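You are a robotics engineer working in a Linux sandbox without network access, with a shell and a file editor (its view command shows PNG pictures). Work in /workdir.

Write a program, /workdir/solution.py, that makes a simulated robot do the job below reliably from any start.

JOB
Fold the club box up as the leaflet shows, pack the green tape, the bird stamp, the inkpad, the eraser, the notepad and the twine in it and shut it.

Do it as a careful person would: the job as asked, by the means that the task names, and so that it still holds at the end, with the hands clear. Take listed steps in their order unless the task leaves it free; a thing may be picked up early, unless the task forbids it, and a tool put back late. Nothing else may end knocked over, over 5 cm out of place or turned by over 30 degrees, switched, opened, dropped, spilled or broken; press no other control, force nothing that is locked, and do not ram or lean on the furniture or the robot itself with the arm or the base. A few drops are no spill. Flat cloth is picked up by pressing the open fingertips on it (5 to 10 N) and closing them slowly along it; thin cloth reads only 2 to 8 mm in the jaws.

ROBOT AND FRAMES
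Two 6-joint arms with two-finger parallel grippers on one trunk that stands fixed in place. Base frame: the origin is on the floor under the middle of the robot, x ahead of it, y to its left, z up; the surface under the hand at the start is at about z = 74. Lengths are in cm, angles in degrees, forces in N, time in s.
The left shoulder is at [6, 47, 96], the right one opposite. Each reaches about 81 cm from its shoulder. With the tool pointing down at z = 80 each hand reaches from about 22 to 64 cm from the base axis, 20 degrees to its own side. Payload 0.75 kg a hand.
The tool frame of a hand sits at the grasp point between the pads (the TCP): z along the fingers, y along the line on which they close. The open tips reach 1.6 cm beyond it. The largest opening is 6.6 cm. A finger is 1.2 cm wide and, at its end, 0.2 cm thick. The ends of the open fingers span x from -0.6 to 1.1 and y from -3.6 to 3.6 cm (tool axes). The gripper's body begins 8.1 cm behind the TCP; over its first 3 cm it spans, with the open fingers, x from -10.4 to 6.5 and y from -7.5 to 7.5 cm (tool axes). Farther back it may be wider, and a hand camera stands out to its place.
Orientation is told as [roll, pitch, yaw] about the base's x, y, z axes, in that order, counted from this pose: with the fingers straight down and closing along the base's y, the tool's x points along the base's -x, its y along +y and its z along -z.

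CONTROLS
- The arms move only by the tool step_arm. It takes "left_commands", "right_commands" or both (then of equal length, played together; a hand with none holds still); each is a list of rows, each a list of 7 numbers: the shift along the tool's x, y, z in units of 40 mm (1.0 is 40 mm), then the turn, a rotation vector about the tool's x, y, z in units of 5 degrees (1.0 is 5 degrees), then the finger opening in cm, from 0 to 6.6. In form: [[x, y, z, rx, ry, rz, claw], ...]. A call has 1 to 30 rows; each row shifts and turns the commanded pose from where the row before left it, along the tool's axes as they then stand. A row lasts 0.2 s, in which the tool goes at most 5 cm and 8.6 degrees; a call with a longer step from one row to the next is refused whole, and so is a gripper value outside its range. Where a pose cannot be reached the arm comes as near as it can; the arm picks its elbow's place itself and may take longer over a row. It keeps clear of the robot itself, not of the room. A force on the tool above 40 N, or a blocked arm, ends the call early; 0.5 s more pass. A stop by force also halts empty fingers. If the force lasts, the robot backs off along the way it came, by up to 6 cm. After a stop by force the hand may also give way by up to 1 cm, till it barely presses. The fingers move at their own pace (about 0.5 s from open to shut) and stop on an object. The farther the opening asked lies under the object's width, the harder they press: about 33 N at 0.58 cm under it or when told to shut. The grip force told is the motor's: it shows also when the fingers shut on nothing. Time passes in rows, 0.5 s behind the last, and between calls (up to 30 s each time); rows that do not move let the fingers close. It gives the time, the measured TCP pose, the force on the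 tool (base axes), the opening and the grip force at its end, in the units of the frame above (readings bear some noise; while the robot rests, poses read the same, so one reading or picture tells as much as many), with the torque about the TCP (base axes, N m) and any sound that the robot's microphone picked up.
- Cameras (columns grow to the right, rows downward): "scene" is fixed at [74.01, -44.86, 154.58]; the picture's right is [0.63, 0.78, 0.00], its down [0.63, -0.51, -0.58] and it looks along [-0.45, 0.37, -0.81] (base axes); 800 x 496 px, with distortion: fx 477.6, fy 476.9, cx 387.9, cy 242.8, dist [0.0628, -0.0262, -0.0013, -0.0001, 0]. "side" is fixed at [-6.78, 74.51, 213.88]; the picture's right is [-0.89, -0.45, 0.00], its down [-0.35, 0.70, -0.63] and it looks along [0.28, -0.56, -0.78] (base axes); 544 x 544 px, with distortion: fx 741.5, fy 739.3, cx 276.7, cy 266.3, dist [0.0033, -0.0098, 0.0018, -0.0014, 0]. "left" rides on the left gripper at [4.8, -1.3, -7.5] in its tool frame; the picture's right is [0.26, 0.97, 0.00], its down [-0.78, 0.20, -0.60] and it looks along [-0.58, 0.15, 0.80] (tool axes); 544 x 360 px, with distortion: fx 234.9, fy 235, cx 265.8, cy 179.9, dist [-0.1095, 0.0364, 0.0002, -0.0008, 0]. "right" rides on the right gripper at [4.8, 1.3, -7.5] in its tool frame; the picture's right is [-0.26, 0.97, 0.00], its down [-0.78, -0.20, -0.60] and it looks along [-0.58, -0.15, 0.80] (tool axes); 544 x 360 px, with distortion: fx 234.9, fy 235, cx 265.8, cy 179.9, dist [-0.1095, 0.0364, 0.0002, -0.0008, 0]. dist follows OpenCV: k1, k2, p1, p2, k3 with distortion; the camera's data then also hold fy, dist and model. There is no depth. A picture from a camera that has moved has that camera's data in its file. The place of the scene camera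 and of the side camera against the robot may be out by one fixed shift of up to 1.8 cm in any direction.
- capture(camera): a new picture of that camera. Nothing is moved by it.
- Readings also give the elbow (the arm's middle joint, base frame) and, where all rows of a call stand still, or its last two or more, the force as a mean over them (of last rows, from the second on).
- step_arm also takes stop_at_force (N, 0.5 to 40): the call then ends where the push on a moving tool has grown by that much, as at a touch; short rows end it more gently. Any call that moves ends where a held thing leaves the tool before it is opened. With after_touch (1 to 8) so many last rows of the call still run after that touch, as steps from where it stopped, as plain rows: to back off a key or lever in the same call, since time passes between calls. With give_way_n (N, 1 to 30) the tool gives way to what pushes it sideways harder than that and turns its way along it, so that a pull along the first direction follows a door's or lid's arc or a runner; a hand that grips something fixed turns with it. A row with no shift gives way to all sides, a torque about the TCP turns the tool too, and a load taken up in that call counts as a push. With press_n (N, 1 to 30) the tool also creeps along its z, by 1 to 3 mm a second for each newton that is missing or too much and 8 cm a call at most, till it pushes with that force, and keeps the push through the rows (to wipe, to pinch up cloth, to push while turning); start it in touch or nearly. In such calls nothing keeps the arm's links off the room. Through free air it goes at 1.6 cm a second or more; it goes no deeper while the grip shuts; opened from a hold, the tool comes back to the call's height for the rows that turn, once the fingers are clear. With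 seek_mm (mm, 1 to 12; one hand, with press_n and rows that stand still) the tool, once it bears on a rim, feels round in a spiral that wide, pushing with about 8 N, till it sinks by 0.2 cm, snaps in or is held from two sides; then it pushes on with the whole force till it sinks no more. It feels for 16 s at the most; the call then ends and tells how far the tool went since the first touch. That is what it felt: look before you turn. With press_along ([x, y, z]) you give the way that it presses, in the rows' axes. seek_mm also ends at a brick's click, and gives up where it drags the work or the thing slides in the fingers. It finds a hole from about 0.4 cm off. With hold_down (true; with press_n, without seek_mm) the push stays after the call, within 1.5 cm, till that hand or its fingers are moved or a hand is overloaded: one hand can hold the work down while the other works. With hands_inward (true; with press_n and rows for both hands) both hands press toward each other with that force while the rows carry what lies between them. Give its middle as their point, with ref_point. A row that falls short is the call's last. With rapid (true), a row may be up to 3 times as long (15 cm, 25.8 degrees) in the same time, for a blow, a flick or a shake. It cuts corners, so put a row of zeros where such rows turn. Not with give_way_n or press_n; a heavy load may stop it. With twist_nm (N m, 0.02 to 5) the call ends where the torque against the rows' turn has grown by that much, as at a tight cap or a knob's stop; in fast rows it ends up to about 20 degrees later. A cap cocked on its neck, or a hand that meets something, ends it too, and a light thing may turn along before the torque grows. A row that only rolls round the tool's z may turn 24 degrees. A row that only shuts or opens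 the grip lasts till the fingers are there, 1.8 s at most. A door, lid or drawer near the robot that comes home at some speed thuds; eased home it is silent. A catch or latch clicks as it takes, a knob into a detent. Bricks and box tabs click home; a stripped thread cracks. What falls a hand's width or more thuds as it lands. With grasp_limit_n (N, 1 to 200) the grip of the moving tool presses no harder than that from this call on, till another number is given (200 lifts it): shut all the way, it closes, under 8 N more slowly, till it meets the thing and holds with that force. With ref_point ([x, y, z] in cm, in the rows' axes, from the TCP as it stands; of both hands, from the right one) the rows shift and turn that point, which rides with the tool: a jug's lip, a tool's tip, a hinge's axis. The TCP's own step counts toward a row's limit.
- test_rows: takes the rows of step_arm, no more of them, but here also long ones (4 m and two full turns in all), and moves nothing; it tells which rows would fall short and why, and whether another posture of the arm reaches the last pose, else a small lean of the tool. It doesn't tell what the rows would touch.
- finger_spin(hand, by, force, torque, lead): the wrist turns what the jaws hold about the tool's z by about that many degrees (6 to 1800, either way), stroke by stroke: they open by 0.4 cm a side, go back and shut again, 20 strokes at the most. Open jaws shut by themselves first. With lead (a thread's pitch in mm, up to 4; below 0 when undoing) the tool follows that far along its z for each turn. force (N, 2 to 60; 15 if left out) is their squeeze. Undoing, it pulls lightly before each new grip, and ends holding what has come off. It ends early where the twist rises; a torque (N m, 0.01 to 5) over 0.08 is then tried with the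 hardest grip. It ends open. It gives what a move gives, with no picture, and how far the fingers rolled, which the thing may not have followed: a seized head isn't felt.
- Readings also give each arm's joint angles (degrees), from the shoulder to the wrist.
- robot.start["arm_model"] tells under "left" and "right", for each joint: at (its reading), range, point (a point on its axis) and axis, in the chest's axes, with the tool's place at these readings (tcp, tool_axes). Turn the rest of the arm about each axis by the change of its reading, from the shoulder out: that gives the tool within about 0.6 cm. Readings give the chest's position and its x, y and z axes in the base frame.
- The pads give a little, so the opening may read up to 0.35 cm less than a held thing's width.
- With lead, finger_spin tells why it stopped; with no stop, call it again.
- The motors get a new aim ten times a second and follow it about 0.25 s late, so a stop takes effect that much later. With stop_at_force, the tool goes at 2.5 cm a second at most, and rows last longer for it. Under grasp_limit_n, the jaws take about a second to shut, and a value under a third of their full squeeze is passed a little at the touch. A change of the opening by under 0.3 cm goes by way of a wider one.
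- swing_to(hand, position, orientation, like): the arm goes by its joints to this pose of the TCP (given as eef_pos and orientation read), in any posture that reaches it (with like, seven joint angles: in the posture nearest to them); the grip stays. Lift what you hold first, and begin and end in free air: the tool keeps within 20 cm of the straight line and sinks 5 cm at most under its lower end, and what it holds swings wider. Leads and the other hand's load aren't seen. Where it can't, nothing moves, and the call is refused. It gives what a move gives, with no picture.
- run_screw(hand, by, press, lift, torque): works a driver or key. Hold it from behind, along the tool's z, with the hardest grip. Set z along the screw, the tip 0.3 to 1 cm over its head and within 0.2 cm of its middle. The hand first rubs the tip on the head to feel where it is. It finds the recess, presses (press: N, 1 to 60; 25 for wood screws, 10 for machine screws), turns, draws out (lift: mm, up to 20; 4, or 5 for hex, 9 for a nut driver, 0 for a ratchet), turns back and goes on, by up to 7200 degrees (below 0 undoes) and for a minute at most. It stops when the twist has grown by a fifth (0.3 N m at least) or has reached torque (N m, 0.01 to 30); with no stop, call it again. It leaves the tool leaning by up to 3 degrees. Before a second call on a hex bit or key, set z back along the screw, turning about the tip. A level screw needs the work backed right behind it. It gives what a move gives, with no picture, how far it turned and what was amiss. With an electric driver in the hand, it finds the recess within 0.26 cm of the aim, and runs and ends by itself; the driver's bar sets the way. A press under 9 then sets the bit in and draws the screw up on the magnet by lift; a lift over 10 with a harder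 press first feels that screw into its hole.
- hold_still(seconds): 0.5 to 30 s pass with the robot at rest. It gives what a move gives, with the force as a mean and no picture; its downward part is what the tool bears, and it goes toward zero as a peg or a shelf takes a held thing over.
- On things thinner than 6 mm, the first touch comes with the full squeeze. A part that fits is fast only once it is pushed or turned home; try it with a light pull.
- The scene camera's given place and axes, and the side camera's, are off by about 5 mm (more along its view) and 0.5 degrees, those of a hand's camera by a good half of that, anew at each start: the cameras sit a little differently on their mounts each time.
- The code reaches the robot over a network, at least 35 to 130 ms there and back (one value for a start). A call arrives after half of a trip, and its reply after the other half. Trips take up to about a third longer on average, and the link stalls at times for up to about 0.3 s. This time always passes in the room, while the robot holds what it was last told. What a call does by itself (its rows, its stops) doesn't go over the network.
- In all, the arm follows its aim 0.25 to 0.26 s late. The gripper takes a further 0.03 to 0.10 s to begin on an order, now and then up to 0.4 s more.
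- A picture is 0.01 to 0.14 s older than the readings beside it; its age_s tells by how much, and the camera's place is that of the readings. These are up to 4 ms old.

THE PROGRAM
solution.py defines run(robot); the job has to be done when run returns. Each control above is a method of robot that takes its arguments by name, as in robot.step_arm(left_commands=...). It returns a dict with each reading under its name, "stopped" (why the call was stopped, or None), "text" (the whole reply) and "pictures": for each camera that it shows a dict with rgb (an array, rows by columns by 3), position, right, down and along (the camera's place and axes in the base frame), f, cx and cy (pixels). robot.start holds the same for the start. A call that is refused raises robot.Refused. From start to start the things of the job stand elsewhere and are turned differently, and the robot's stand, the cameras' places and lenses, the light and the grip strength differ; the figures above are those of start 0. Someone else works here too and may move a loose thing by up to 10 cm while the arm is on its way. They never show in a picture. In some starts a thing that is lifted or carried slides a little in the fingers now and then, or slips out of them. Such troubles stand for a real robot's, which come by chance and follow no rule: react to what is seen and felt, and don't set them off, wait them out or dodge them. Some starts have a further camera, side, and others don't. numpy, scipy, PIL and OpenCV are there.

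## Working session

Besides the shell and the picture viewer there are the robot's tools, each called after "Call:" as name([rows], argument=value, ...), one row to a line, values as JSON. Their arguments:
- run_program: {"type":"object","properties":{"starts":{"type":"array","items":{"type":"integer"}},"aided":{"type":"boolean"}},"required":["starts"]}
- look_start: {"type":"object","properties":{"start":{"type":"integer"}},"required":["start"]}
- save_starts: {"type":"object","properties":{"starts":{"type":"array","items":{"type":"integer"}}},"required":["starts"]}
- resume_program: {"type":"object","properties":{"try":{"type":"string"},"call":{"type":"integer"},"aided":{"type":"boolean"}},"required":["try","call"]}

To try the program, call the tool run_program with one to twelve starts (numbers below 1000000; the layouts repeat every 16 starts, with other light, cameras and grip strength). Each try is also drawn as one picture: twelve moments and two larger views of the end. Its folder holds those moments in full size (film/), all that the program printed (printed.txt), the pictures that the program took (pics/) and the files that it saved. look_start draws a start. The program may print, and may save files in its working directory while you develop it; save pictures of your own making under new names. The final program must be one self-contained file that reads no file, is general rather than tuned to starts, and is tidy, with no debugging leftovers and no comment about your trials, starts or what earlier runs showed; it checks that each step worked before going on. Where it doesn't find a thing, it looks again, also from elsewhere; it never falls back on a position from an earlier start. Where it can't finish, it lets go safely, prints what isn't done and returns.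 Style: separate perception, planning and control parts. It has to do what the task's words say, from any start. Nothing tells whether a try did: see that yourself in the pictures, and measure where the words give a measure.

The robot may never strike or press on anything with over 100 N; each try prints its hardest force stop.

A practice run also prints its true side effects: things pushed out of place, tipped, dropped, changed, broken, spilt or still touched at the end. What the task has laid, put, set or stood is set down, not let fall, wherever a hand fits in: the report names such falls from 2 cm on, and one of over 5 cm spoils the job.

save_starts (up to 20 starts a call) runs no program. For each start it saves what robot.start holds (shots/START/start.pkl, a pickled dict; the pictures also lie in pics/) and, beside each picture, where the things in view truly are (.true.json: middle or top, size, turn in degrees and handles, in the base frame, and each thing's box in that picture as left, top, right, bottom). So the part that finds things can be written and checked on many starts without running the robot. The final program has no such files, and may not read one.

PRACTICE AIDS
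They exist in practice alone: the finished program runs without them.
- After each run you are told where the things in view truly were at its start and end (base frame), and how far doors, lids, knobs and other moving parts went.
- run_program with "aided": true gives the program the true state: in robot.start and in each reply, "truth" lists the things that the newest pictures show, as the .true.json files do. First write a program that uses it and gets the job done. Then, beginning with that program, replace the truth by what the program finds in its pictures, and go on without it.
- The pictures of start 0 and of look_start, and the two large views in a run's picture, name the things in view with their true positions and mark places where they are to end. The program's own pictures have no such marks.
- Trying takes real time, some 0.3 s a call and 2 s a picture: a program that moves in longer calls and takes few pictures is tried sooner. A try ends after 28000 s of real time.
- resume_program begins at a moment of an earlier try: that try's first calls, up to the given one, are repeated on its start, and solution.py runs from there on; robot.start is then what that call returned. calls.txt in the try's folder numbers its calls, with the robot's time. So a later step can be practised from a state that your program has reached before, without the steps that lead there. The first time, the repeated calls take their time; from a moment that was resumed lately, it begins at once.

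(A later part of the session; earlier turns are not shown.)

```bash
cd /workdir/runs; awk '/CK s1/{f=1} f' 053_start5/log.txt | cut -c1-200 | awk '/CK s9/{g=1} /CK s10/{g=0} !g' | head -190
```

```text
CK s1 79 t=115 wall 232 cpu 30
84 pressed r [ -0.1 -11.    0.1] F [ 6  5 21] w 6.6 | [37.0, -6.1] 4.0  
85 squeezed r [ -0.2 -10.8   0.1] F [ 1  4 20] w 5.83 | [37.0, -6.3] 4.0  
87 lifted r [ -0.2 -10.6   1. ] F [-5 -6 25] w 5.65 | [37.0, -6.3] 4.0  side-=24
90 look ri 0.78 [37.  -6.   4.1] err [-0.   0.2  0.1] side-:8/7
103 under r [  0.1 -12.    1.5] F [-4 -3  4] w 3.98 | [37.1, -6.2] 4.0  side-=7
104 over 137 r [ 0.3 -5.2  3.8] F [ -7 -10  10] w 3.98 | [37.1, -6.2] 4.0  back ear-=-5 side-=138 front ear-=-5
106 held 145 r [ 0.4 -4.9  3.5] F [-6 -8  9] w 3.98 | [37.1, -6.2] 4.0  back ear-=-25 side-=145 front ear-=-25
115 look leriscsi 0.90 [36.9 -6.   4.3] err [-0.1  0.   0.3] side-:86/84
120 pressed l [ 0.  10.7  0.1] F [  7 -11  22] w 6.55 | [37.0, -6.0] 4.0  back ear-=-10 side-=84 front ear-=-10
121 squeezed l [-0.  10.8  0.1] F [ 5 -9 20] w 6.2 | [36.9, -5.8] 4.0  
123 lifted l [-0.  10.5  1.1] F [ 1 -2 25] w 6.03 | [36.9, -5.8] 4.0  side+=26
126 look le 0.78 [36.8 -5.9  4.3] err [-0.1  0.1  0.3] side+:9/9
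140 under l [ 0.1 12.   1.4] F [-5 11  9] w 4.0 | [37.0, -5.9] 4.0  side+=9
141 over 139 l [0.2 5.2 3.6] F [-11  19  11] w 4.05 | [37.0, -6.0] 4.0  side+=140 front ear+=-9 back ear+=-9
143 held 147 l [0.2 4.9 3.3] F [-7 15  7] w 4.08 | [37.1, -6.1] 4.0  side+=146 front ear+=-28 back ear+=-28
152 look leriscsi 0.90 [36.8 -6.3  3.9] err [-0.1 -0.1 -0.1] side+:86/86
CK s2 152 t=242 wall 454 cpu 36
166 pinched l [-8.5 10.   2.4] F [-2  2  0] w 0.2 | [37.0, -6.2] 4.0  side+=88 front ear+=-10 back ear+=-12 side-=79
167 turned 47 l [-7.4  6.8  2.5] F [-5 12  3] w 0.17 | [37.0, -6.2] 4.0  front ear+=47
168 turned 98 l [-4.6  5.8  2.6] F [-2  9  3] w 0.17 | [37.0, -6.2] 4.0  front ear+=97
169 turned 149 l [-1.9  7.5  2.5] F [ 7 -7 -2] w 0.17 | [37.0, -6.2] 4.0  front ear+=148
170 held l [-1.9  7.6  2.6] F [ 5 -6 -4] w 0.17 | [37.0, -6.2] 4.0  
172 opened l [-5.2  5.8  2.5] F [  6 -12  -3] w 1.98 | [37.0, -6.2] 4.0  front ear+=87
181 look leriscsi 0.90 [36.9 -6.3  4.1] err [-0.1 -0.1  0.1] front ear+:88/87
195 pinched r [ -9.1 -10.3   2. ] F [0 0 7] w 0.2 | [37.1, -6.5] 4.0  side+=82
196 turned 48 r [-7.7 -6.8  2.6] F [-3 -1  0] w 0.2 | [37.1, -6.6] 5.0  front ear-=46
197 turned 98 r [-4.5 -5.8  2.9] F [1 1 0] w 0.2 | [37.0, -6.7] 5.0  front ear-=97
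198 turned 149 r [-1.9 -7.5  2.5] F [4 2 2] w 0.17 | [36.7, -6.5] 4.0  front ear-=149
199 held r [-1.9 -7.6  2.5] F [4 2 7] w 0.17 | [36.7, -6.5] 4.0  
201 opened r [-5.3 -5.7  2.9] F [ 0 -2  0] w 1.98 | [36.8, -6.7] 5.0  front ear-=88
210 look leriscsi 0.91 [36.7 -6.5  4.8] err [-0.1 -0.  -0.2] front ear-:89/88
223 pinched r [  8.7 -10.    2.2] F [5 6 0] w 0.2 | [36.9, -6.7] 5.0  
224 turned 48 r [ 7.8 -7.1  2.7] F [ 9  4 -3] w 0.17 | [36.9, -6.6] 5.0  back ear-=47
225 turned 99 r [ 5.2 -6.3  2.9] F [ 8  3 -4] w 0.17 | [36.9, -6.6] 5.0 1 back ear-=98
226 turned 149 r [ 2.8 -7.8  2.7] F [ 9  5 -5] w 0.17 | [36.8, -6.7] 4.0 1 back ear-=148
227 held r [ 2.8 -7.9  2.8] F [ 5  3 -6] w 0.2 | [36.8, -6.7] 4.0 1 
229 opened r [ 5.5 -6.3  2.7] F [ 2  1 -1] w 1.98 | [36.8, -6.8] 4.0  back ear-=87
238 look leriscsi 0.93 [36.5 -6.7  4.2] err [-0.2  0.   0.2] back ear-:87/87
252 pinched l [ 8.7 10.3  2.4] F [ 4 -4  1] w 0.17 | [36.8, -6.6] 4.0  
253 turned 46 l [8.1 7.1 2.7] F [-6 11  4] w 0.17 | [36.9, -6.7] 3.0  back ear+=44
254 turned 97 l [5.6 6.3 2.9] F [ 11 -11  -2] w 0.17 | [36.9, -6.8] 3.0 1 back ear+=96
255 turned 149 l [3.2 7.8 2.9] F [11 -9 -2] w 0.17 | [36.8, -6.7] 3.0 2 back ear+=148
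256 held l [3.1 7.8 3. ] F [ 8 -6 -3] w 0.17 | [36.8, -6.7] 4.0 2 
258 opened l [5.5 6.1 2.6] F [-7 11  0] w 1.98 | [36.7, -6.7] 4.0  back ear+=86
267 look leriscsi 0.95 [36.5 -6.8  4. ] err [-0.1  0.   0. ] back ear+:87/86
CK s3 267 t=433 wall 774 cpu 45
275 pinched r [5.4 6.  2.6] F [ 1 -1  4] w 0.17 | [36.5, -6.9] 5.0  
276 tipped r [5.6 6.2 2.8] F [ 8  1 -7] w 0.17 | [36.9, -8.7] 5.0 30 side+=86
284 pinched l [-13.5   7.3   0.2] F [-2  6 -1] w 0.2 | [36.8, -8.5] 5.0 32 
285 45 10 10 l [-10.7   7.5   6.6] F [-1 -1 -5] w 0.2 | [36.9, -8.5] 5.0 33 side+=84 front=35 top=14 inner=14 back=4
286 96 12 8 l [-4.   7.4  8.2] F [-4  6  1] w 0.2 | [37.0, -8.4] 5.0 34 front ear+=90 front=90
287 96 35 3 l [-2.9  7.5  7.6] F [-4  7  0] w 0.2 | [36.9, -8.4] 5.0 34 front ear+=94 top=30
288 92 62 0 l [-2.3  7.5  7. ] F [3 1 7] w 0.2 | [36.7, -8.6] 4.0 32 front ear+=102 top=40 inner=18
289 held l [-2.4  7.5  6.8] F [2 1 6] w 0.2 | [36.7, -8.6] 4.0 32 
290 52 30 0 l [-8.7  7.5  7.6] F [ 3 -7  0] w 0.17 | [36.8, -8.7] 5.0 31 front ear+=87 front=54 top=22 inner=8 back=0
292 out l [-8.8 13.3  7.3] F [ 3 -7  1] w 2.98 | [36.8, -8.7] 5.0 31 
295 down r [5.5 4.5 7.4] F [ 7  8 -2] w 1.98 | [36.7, -7.1] 6.0  
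302 look leriscsi 0.94 [36.4 -7.1  5.9] err [-0.3 -0.  -0.1] front:52/52 top:29/21 inner:-1/8
CK s4 302 t=497 wall 878 cpu 48
313 52 29 -1.10 0.60 r [-10.2  -5.1   7.3] F [-5 -5  0] w 0.0 | [36.8, -7.4] 6.0  
314 66 42 4 0.30 r [-7. -5.  8.] F [-5 -3  2] w 0.0 | [36.8, -7.4] 6.0  front=66 top=25
315 80 58 8 r [-4.8 -4.7  6.8] F [-6 -4  3] w 1.85 | [36.8, -7.4] 6.0  front=91 top=30 front ear-=94
316 84 78 12 r [-4.7 -4.7  5.4] F [-11  -7  11] w 4.25 | [36.8, -7.4] 6.0  front=94 top=60 front ear-=115 inner=16
317 86 88 25 r [-4.5 -4.7  5.3] F [-13 -12  31] w 4.1 | [36.8, -7.3] 6.0  front ear-=125
   STOP 318 ['stops so far: 1, the hardest at 40 N', 'stopped in row 4 (right hand): the force on the tool passed its limit at 40 N (the readings are from after the stop); the commanded pose is now th
318 trouble stopped in row 4 (right hand): the force on the tool passed its limit at 40 N (the readings are from after the stop); the commanded pose is now the measured one
328 look leriscsi 0.91 [41.  -6.6 13.4] err [-0.2 -0.1  0.4] front:56/54 top:38/34 inner:-0/8
339 56 38 -0.41 0.60 r [-9.  -5.1  7.7] F [-6 -3  1] w 0.0 | [41.2, -6.5] 13.0  front=54 top=34 front ear-=88 inner=8
340 66 42 4 0.30 r [-6.9 -5.   7.9] F [-6 -3  1] w 0.0 | [41.2, -6.5] 13.0  front=60 top=37
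341 80 58 8 r [-4.5 -4.9  6.8] F [-8 -4  3] w 1.77 | [41.2, -6.5] 13.0  front=86 top=45 front ear-=90
342 84 78 12 r [-4.4 -4.9  5.7] F [-9 -4 10] w 4.25 | [41.2, -6.5] 13.0  side-=82 front=92 top=51 front ear-=99 inner=26
343 86 88 25 r [-4.2 -4.8  4.7] F [-7 -4 17] w 4.2 | [41.2, -6.5] 13.0  top=45 inner=56
344 87 92 40 r [-4.3 -4.8  2.8] F [2 1 6] w 4.12 | [41.2, -6.5] 13.0  side-=88 top=74 front ear-=92 inner=58
345 88 94 52 r [-4.3 -4.8  1.9] F [3 0 5] w 3.75 | [41.2, -6.5] 13.0  front=88 top=82 front ear-=89 inner=63
346 89 94 62 r [-4.6 -4.9  1.3] F [2 0 6] w 3.3 | [41.2, -6.5] 13.0  top=89 inner=67
350 low r [-5.  -5.   1.2] F [4 1 7] w 3.3 | [41.2, -6.4] 13.0  inner=70
354 shut r [-5.5 -5.   0.7] F [1 1 9] w 0.8 | [40.7, -6.4] 13.0 1 top=71 inner=109
356 look lesc 0.85 [40.6 -6.5 13.2] err [-0.1 -0.1  0.2] 
363 press 10 l [-5.4  6.   4.8] F [ 3 -6  8] w 0.0 | [40.6, -6.4] 14.0  side+=89 top=77 inner=102
   SOUND heard click, click
364 press 17 l [-5.4  6.   4.8] F [ 1 -8 14] w 0.0 | [40.6, -6.4] 14.0 2 top=80 inner=99
374 look leriscsi 0.92 [40.3 -6.3 13.8] err [-0.1 -0.1 -0.2] front:90/89 top:82/81 inner:99/98
CK s5 374 t=597 wall 1051 cpu 57
374 plan notepad l h-30 l34 w4.0 o6.4 -> [54.5 21. ] h7 
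377 locate notepad [61.1  8.6] 78 0.97 0.91 | [61.3, 8.5, 74.8] -102.0 
377 plan notepad l h-12 l34 w4.0 o6.4 -> [54.5 21. ] h7 
381 gripped notepad 3.90 | [61.3, 8.4, 74.9] -101.0 
386 down notepad 3.90 | [54.7, 20.8, 74.8] -82.0 
390 locate notepad [54.6 20.9] 8.00 0.99 0.88 | [54.8, 20.8, 74.8] -83.0 
390 plan tape l h-30 l12 w3.6 o6.0 -> [56.5 14. ] h-33 
394 locate tape [54.6 12.7] 0 0.72 0.96 | [54.7, 12.6, 74.9] -174.0 
394 plan tape l h-30 l12 w3.6 o6.0 -> [56.5 14. ] h-33 
398 gripped tape 3.45 | [54.9, 12.6, 75.1] -174.0 
401 down tape 3.45 | [56.5, 13.7, 74.9] -177.0 
405 locate tape [56.5 13.7] 0 0.72 0.98 | [56.5, 13.7, 74.9] -177.0 
415 pinched r [ 0.5 -9.2  3. ] F [6 3 0] w 0.2 | [40.4, -6.4] 13.0  
416 carried r [ 0.8 -9.2  3.1] F [4 5 0] w 0.17 | [28.8, -3.7] -5.0 1 
419 look lerisc 0.88 [28.7 -3.7 -5. ] err [0. 0. 0.] 
426 tipped 50 r [ 3.4 -9.1  5.6] F [-16  -9   5] w 0.2 | [29.7, -4.0] -4.0 36 side-=91 lid=3
427 tipped 98 r [ 8.9 -9.   4.8] F [-15 -12   9] w 0.2 | [34.5, -4.3] -4.0 92 back ear-=90
429 tipped 44 r [ 5.1 -9.2  5.9] F [11  7 -4] w 0.17 | [30.8, -4.0] -4.0 52 back ear-=86
438 look leriscsi 0.96 [28.4 -3.7 -4.1] err [] back:45/46
CK s6 438 t=694 wall 1200 cpu 63
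448 pinched l [4.  9.2 5.4] F [-7  8  2] w 0.2 | [30.1, -3.8] -4.0 45 back=46 lid=-0
449 lifted l [3.2 9.3 5.2] F [ 7 -8 -2] w 0.17 | [29.6, -3.7] -5.0 33 
453 under r [22.4 -5.   1.6] F [-8 -5  4] w 3.98 | [29.6, -3.7] -5.0 33 back=43
456 off l [ 5.4  9.5 10.1] F [-2  2 -5] w 2.98 | [30.0, -3.8] -5.0 42 
462 pinned l [14.2  2.9  0.4] F [ 9 -8 18] w 0.0 | [30.1, -3.7] -4.0 46 back=45 flap=12
465 look lerisc 0.79 [28.6 -3.6 -4.3] err [] flap:14/13
466 over 125 r [19.6 -5.7  2.8] F [16 -3 -6] w 4.1 | [29.4, -2.8] -9.0 45 flap=75
468 held 132 r [18.7 -4.5  3.5] F [ 9  2 -3] w 4.0 | [29.4, -2.8] -9.0 45 flap=105
477 look leriscsi 0.95 [27.9 -2.4 -8.9] err [] flap:58/55
CK s7 477 t=753 wall 1301 cpu 66
482 pressed r [16.4 -9.5  0.2] F [ 5  5 19] w 6.55 | [29.3, -2.6] -9.0 44 flap=55
483 squeezed r [16.4 -9.6  0.2] F [ 6  5 22] w 6.03 | [29.2, -3.0] -9.0 44 
485 lifted r [16.3 -9.3  1.2] F [-2 -5 20] w 5.72 | [29.2, -3.0] -9.0 44 wing-=30
501 under r [ 16.5 -10.5   1.4] F [-4 -5  4] w 4.0 | [29.2, -2.9] -9.0 44 wing-=11
502 over 154 r [16.6 -4.8  2.7] F [-4 -8  6] w 4.0 | [29.2, -2.9] -9.0 44 wing-=154
504 held 156 r [16.6 -4.7  2.7] F [-3 -5  4] w 4.0 | [29.2, -2.9] -9.0 44 
513 look leriscsi 0.93 [27.6 -2.5 -8.7] err [] wing-:95/91
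518 pressed l [16.5  9.4  0.2] F [ 4 -3 18] w 6.53 | [29.1, -2.8] -9.0 44 wing-=91
519 squeezed l [16.6  9.5  0.1] F [ 8 -4 22] w 6.17 | [29.1, -2.6] -9.0 43 
521 lifted l [16.5  9.2  1.1] F [-11   9  19] w 5.88 | [29.1, -2.6] -9.0 43 wing+=32
537 under l [16.3 10.5  1.5] F [-8  3  3] w 4.0 | [29.1, -2.6] -9.0 43 wing+=12
538 over 144 l [16.9  5.   3.2] F [-10   8   4] w 4.0 | [29.1, -2.6] -9.0 43 wing+=145
540 held 150 l [17.   4.7  3. ] F [-5  5  4] w 4.0 | [29.1, -2.6] -9.0 43 wing+=150
549 look leriscsi 0.91 [27.5 -2.4 -9.3] err [] wing+:91/88
CK s8 549 t=885 wall 1504 cpu 71
556 pinched r [ 3.8 -9.3  5.7] F [6 7 0] w 0.17 | [28.8, -2.9] -9.0 43 wing+=88
557 tipped -4 r [ 0.4 -8.9  2.9] F [-2  1 12] w 0.2 | [27.5, -2.2] -10.0 2 
558 carried r [ 0.3 -9.2  3.1] F [-6 -7  4] w 0.17 | [35.1, -1.7] -3.0 4 
566 look leriscsi 0.91 [35.2 -1.8 -2.9] err [ 0.1 -0.1  0.1] back:43/43 flap:60/55
CK s10 690 t=1097 wall 1754 cpu 92
698 pinched l [-5.4  7.2  3.7] F [-5  3  1] w 0.85 | [34.5, -2.1] -3.0  
705 ready r [17.9 -6.5  4.1] F [-7 -4  3] w 0.0 | [34.6, -2.1] -3.0  
707 136 -4.00 r [ 1.6 -1.5  9.5] F [-5 -8  3] w 0.0 | [34.5, -2.1] -3.0  front=90 lid=41
708 138 -8 6.00 r [-0.3 -1.3 11.6] F [12  7 -3] w 6.05 | [34.3, -2.1] -4.0 1 front ear+=90
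709 142 35 6.00 r [-2.2 -1.2  9.5] F [ 4  6 -1] w 6.08 | [34.3, -2.1] -4.0  lid=45 flap=80
   STOP 710 ['stops so far: 1, the hardest at 40 N', 'stopped in row 3 (right hand): the held thing left the tool; the commanded pose is now the measured one']
711 144 36 None 98 r [-1.7 -1.1  9. ] F [-3 -4  2] w 4.08 | [34.2, -2.1] -4.0  lid=50 flap=109
713 off l [-5.3 10.3 10. ] F [ 5 -4 -4] w 1.85 | [34.8, -2.5] -7.0  flap=101
715 151 36 None 109 r [-2.2 -1.2  8.1] F [-3 -6  2] w 4.0 | [34.9, -2.8] -7.0  back=90 lid=60 flap=95
716 157 36 None 112 r [-2.3 -1.2  7.3] F [1 2 4] w 3.65 | [35.3, -2.8] -6.0  lid=68 flap=90
717 162 31 None 113 r [-2.3 -1.2  7.1] F [ 0 -2 10] w 3.65 | [35.3, -2.8] -6.0  
718 166 22 None 112 r [-2.3 -1.2  7.1] F [-4 -7  7] w 3.67 | [35.3, -2.8] -6.0  lid=72 flap=82
719 172 -4 4.20 r [-3.  -1.2  6.6] F [-5 -6  4] w 4.15 | [35.3, -2.8] -6.0  lid=79 flap=61
720 176 -2 3.20 r [-2.7 -1.1  6.1] F [ 5  6 -1] w 3.15 | [35.1, -2.8] -7.0  flap=55
721 181 0 3.20 r [-2.6 -0.9  5.8] F [4 5 4] w 3.17 | [35.2, -2.8] -7.0  lid=87 flap=38
722 180 0 3.20 None 4 r [-2.5 -1.4  9. ] F [ 0  1 -4] w 3.17 | [35.3, -2.8] -7.0  lid=68 flap=52
727 look leriscsi 0.73 [35.3 -3.5 -8.5] err [ 0.2 -0.   0.5] top:85/80 back:87/90 lid:94/68 flap:63/52 side-:97/89
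CK s11 727 t=1153 wall 1870 cpu 97
```

```bash
cd /workdir/runs; for s in 1 8 10 12 13; do echo == $s; awk '/CK s10/{f=1} f' 053_start$s/log.txt | cut -c1-200; done; grep -l "lid=9" */log.txt | head; ls 053_start5 053_start5/film
```

```text
== 1
CK s10 697 t=1063 wall 1738 cpu 95
705 pinched l [-5.1  7.1  3.6] F [-4  5  4] w 0.84 | [34.3, -2.1] -3.0  front ear+=90 top=82
713 ready r [17.9 -6.4  4.1] F [-10  -4   3] w 0.0 | [34.4, -2.0] -2.0  
715 136 -4.00 r [ 1.8 -1.3  9.7] F [ -4 -10   5] w 0.0 | [34.4, -2.0] -2.0 1 lid=41
716 138 -8 6.00 r [-0.2 -1.2 11.6] F [12  7 -3] w 6.08 | [34.1, -2.1] -4.0 1 
717 142 35 6.00 r [-1.7 -1.1  9.8] F [ 7  6 -1] w 6.0 | [34.1, -2.1] -4.0 1 flap=80
   STOP 718 ['stops so far: 1, the hardest at 42 N', 'stopped in row 3 (right hand): the held thing left the tool; the commanded pose is now the measured one']
719 144 36 None 98 r [-1.3 -0.9  9.4] F [-1 -2  4] w 4.56 | [33.9, -2.1] -4.0  lid=44 flap=109
   STOP 720 ['stops so far: 1, the hardest at 42 N', 'stopped in row 3 (right hand): the held thing left the tool; the commanded pose is now the measured one']
722 off l [-6.8 12.6  4.7] F [ 4 -6 -5] w 1.76 | [32.0, 1.6] -11.0  inner=97 back ear-=89 lid=38 flap=125
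   STOP 725 ['stops so far: 1, the hardest at 42 N', 'stopped in row 3 (right hand): the held thing left the tool; the commanded pose is now the measured one']
726 151 36 None 109 r [-1.6 -0.9  8.8] F [-3 -8  4] w 3.76 | [31.4, 1.5] -11.0  back=82 flap=133
727 157 36 None 112 r [-2.  -0.7  8. ] F [1 4 5] w 3.72 | [31.4, 1.6] -11.0  back=88 flap=137
   STOP 728 ['stops so far: 1, the hardest at 42 N', 'stopped in row 1 (right hand): the held thing left the tool; the commanded pose is now the measured one']
729 162 31 None 113 r [-2.1 -0.9  7.3] F [-1 -3  6] w 3.44 | [30.9, 1.6] -11.0  back=90 lid=34 flap=146
730 166 22 None 112 r [-1.9 -0.9  7.2] F [ 0 -4  5] w 3.48 | [30.4, 1.7] -10.0  lid=27
731 172 -4 4.20 r [-2.6 -0.9  6.8] F [-5 -7  2] w 4.2 | [26.6, 2.2] -8.0  wing-=87 back=65 flap=118
732 176 -2 3.20 r [-2.4 -0.7  6. ] F [ 6  8 -2] w 3.2 | [25.2, 2.5] -8.0  wing-=83 back=55 lid=24 flap=88
733 181 0 3.20 r [-2.2 -0.6  5.8] F [6 7 0] w 3.2 | [25.2, 2.5] -8.0  lid=32
734 180 0 3.20 None 4 r [-2.3 -1.   9. ] F [ 0 -1 -5] w 3.2 | [25.2, 2.4] -8.0  back=59 lid=24 flap=83
739 look leriscsi 0.97 [ 25.7   3.2 170.5] err [  0.5   0.8 178.5] back:90/59 lid:90/24 flap:78/83 side-:95/89 wing-:93/82
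739 moved tape [24.7  7.4] 0.74 | [24.4, 7.6, 75.2] -8.0 
739 moved inkpad [24.3 -2. ] 0.78 | [23.5, -2.2, 75.2] -100.0 
739 moved eraser [28.7  1.8] 0.70 | [28.0, 1.9, 75.1] -7.0 
739 moved notepad [30.3  6.3] 0.67 | [29.2, 6.5, 75.1] 85.0 
739 moved twine [24.4  2.5] 0.76 | [24.1, 2.7, 75.3] -2.0 
CK s11 739 t=1121 wall 1856 cpu 106
== 8
CK s10 782 t=1205 wall 1917 cpu 102
790 pinched l [-4.9  6.6  5. ] F [ 0 -1 19] w 0.6 | [35.7, -3.2] -3.0  side+=92 top=83 inner=97
798 ready r [16.4 -5.8  2.6] F [ 4 -4 -3] w 0.0 | [35.2, -3.3] -5.0  lid=-95 flap=120 top=87 inner=92
800 136 -4.00 r [-0.6 -0.6  8.9] F [-7 -9  2] w 0.0 | [34.6, -3.5] -8.0  lid=55 flap=82 back=91
801 138 -8 6.00 r [-2.6 -0.6 11.1] F [11  8 -2] w 5.97 | [34.6, -3.6] -9.0  
802 142 35 6.00 r [-4.1 -0.7  8.7] F [ 6  6 -2] w 5.97 | [34.6, -3.6] -9.0  lid=60
803 144 36 None 98 r [-3.7 -0.6  8.2] F [-5 -6  3] w 4.29 | [34.6, -3.6] -9.0  lid=64
805 off l [-5.4 11.2  8.2] F [ 4 -5 -5] w 1.8 | [33.9, -3.2] -10.0  
807 151 36 None 109 r [-3.8 -0.7  7.3] F [-6 -8  2] w 3.75 | [33.9, -3.4] -10.0  lid=70 flap=91
808 157 36 None 112 r [-3.6 -0.6  6.8] F [ 0  1 14] w 3.87 | [34.0, -3.4] -10.0  lid=74
809 162 31 None 113 r [-3.9 -0.7  6.2] F [1 3 5] w 3.6 | [34.0, -3.4] -10.0  lid=78 flap=95
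810 166 22 None 112 r [-4.1 -0.7  5.9] F [-3 -6  3] w 3.57 | [34.0, -3.4] -10.0  lid=82 back=88
811 172 -4 4.20 r [-4.6 -0.7  5.9] F [-5 -7  1] w 4.17 | [33.9, -3.5] -10.0  lid=86
812 176 -2 3.20 r [-4.4 -0.7  5.1] F [ 5  9 -1] w 3.15 | [33.8, -3.5] -9.0  lid=92 flap=88
813 181 0 3.20 r [-4.4 -0.7  4.5] F [ 4  6 -1] w 3.12 | [33.8, -3.5] -10.0  lid=94 flap=85
814 180 0 3.20 None 4 r [-4.1 -1.   8.2] F [ 0 -2 -5] w 3.15 | [33.7, -3.5] -9.0  lid=71 flap=82
819 look leriscsi 0.69 [33.8 -3.8 -9.4] err [0.3 0.5 2.6] inner:98/91 back:83/87 lid:101/71 flap:88/82 side-:95/89 wing-:93/88
819 moved eraser [36.1 -5.2] 0.78 | [36.4, -5.3, 75.1] 168.0 
CK s11 819 t=1258 wall 2047 cpu 106
== 10
CK s10 818 t=1326 wall 2185 cpu 119
826 pinched l [-5.3  7.3  3.7] F [ 5 -5  0] w 0.86 | [35.4, -2.2] -2.0  
833 ready r [17.9 -6.5  4. ] F [-9 -4  4] w 0.0 | [35.5, -2.2] -1.0  
835 136 -4.00 r [ 1.8 -1.3  9.5] F [-6 -8  4] w 0.0 | [35.6, -2.0] 0.0 1 lid=44
836 138 -8 6.00 r [-0.3 -1.2 11.5] F [11  7 -3] w 6.02 | [35.5, -2.1] 0.0 1 
837 142 35 6.00 r [-1.8 -0.8  9.6] F [ 6  6 -2] w 6.02 | [35.5, -2.1] 0.0  
838 144 36 None 98 r [-1.5 -0.8  9. ] F [-4 -6  3] w 4.26 | [35.5, -2.1] 0.0  flap=100 lid=52
840 off l [-5.5 11.2  8. ] F [ 4 -5 -5] w 1.84 | [35.6, -2.1] -3.0  
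843 151 36 None 109 r [-1.8 -0.7  8. ] F [-5 -7  3] w 3.78 | [35.6, -2.2] -3.0  flap=107 lid=59 back=90
844 157 36 None 112 r [-1.8 -0.7  7.3] F [0 2 5] w 3.65 | [35.4, -2.2] -3.0  flap=116 lid=63
845 162 31 None 113 r [-1.9 -0.7  6.9] F [ 1 -1  5] w 3.44 | [35.1, -2.2] -3.0  flap=128
846 166 22 None 112 r [-1.9 -0.7  6.7] F [-4 -5  5] w 3.88 | [35.0, -2.2] -3.0  flap=122 lid=70 back=88
847 172 -4 4.20 r [-2.2 -0.7  7. ] F [-2 -3  8] w 4.46 | [35.0, -2.1] -3.0  flap=99 lid=75
848 176 -2 3.20 r [-2.4 -0.7  5.9] F [4 7 0] w 3.21 | [35.6, -2.1] -2.0  flap=92 lid=86
849 181 0 3.20 r [-2.3 -0.7  5.1] F [3 7 0] w 3.19 | [35.8, -2.1] -2.0  flap=89 lid=90
850 180 0 3.20 None 4 r [-2.2 -1.   9. ] F [ 0  0 -5] w 3.17 | [35.8, -2.1] -2.0  flap=84 lid=67
855 look leriscsi 0.73 [35.5 -2.9 -4.4] err [-0.2 -0.2 -0.4] back:97/87 lid:84/67 flap:90/84 side-:96/89 wing-:95/89
CK s11 855 t=1384 wall 2315 cpu 124
== 12
== 13
CK s10 747 t=1180 wall 1996 cpu 115
748 trouble the left hand cannot reach [21.8  2.2 83. ]
752 look leriscsi 0.80 [29.7 -5.3 17.8] err [ 0.2  0.1 -0.2] top:85/74 back:39/40 lid:0/-0 flap:77/72
752 moved inkpad [ 30.3 -10.1] 0.72 | [29.7, -10.4, 75.2] 105.0 
FAILED shutting the lid it did not come out right in 1 tries {'front ear+': 89.6, 'side+': 88.4, 'back ear+': 85.6, 'front': 89.6, 'top': 73.5, 'inner': 105.3, 'side-': 88.3, 'front ear-': 89.8, 'back
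ERR [('run', 69), ('run', 6), ('run', 58), ('shut', 131), ('repeat', 51)] plan.Trouble: it did not come out right in 1 tries
046_start5/log.txt
047_start5/log.txt
053_start10/log.txt
053_start8/log.txt
053_start5:
calls.txt
film
film.png
log.txt
look003.pk
look008.pk
look011.pk
look014.pk
look036.pk
look047.pk
look050.pk
look066.pk
look069.pk
look072.pk
look075.pk
look090.pk
look115.pk
look126.pk
look152.pk
look181.pk
look210.pk
look238.pk
look267.pk
look302.pk
look328.pk
look356.pk
look374.pk
look419.pk
look438.pk
look465.pk
look477.pk
look513.pk
look549.pk
look566.pk
look587.pk
look606.pk
look627.pk
look647.pk
look671.pk
look690.pk
look727.pk
pics
printed.txt
s0.ck
s1.ck
s10.ck
s11.ck
s2.ck
s3.ck
s4.ck
s5.ck
s6.ck
s7.ck
s8.ck
s9.ck
solution.py

053_start5/film:
00_0s.png
01_59s.png
02_97s.png
03_176s.png
04_269s.png
05_387s.png
06_524s.png
07_598s.png
08_731s.png
09_863s.png
10_1011s.png
11_1154s.png
```

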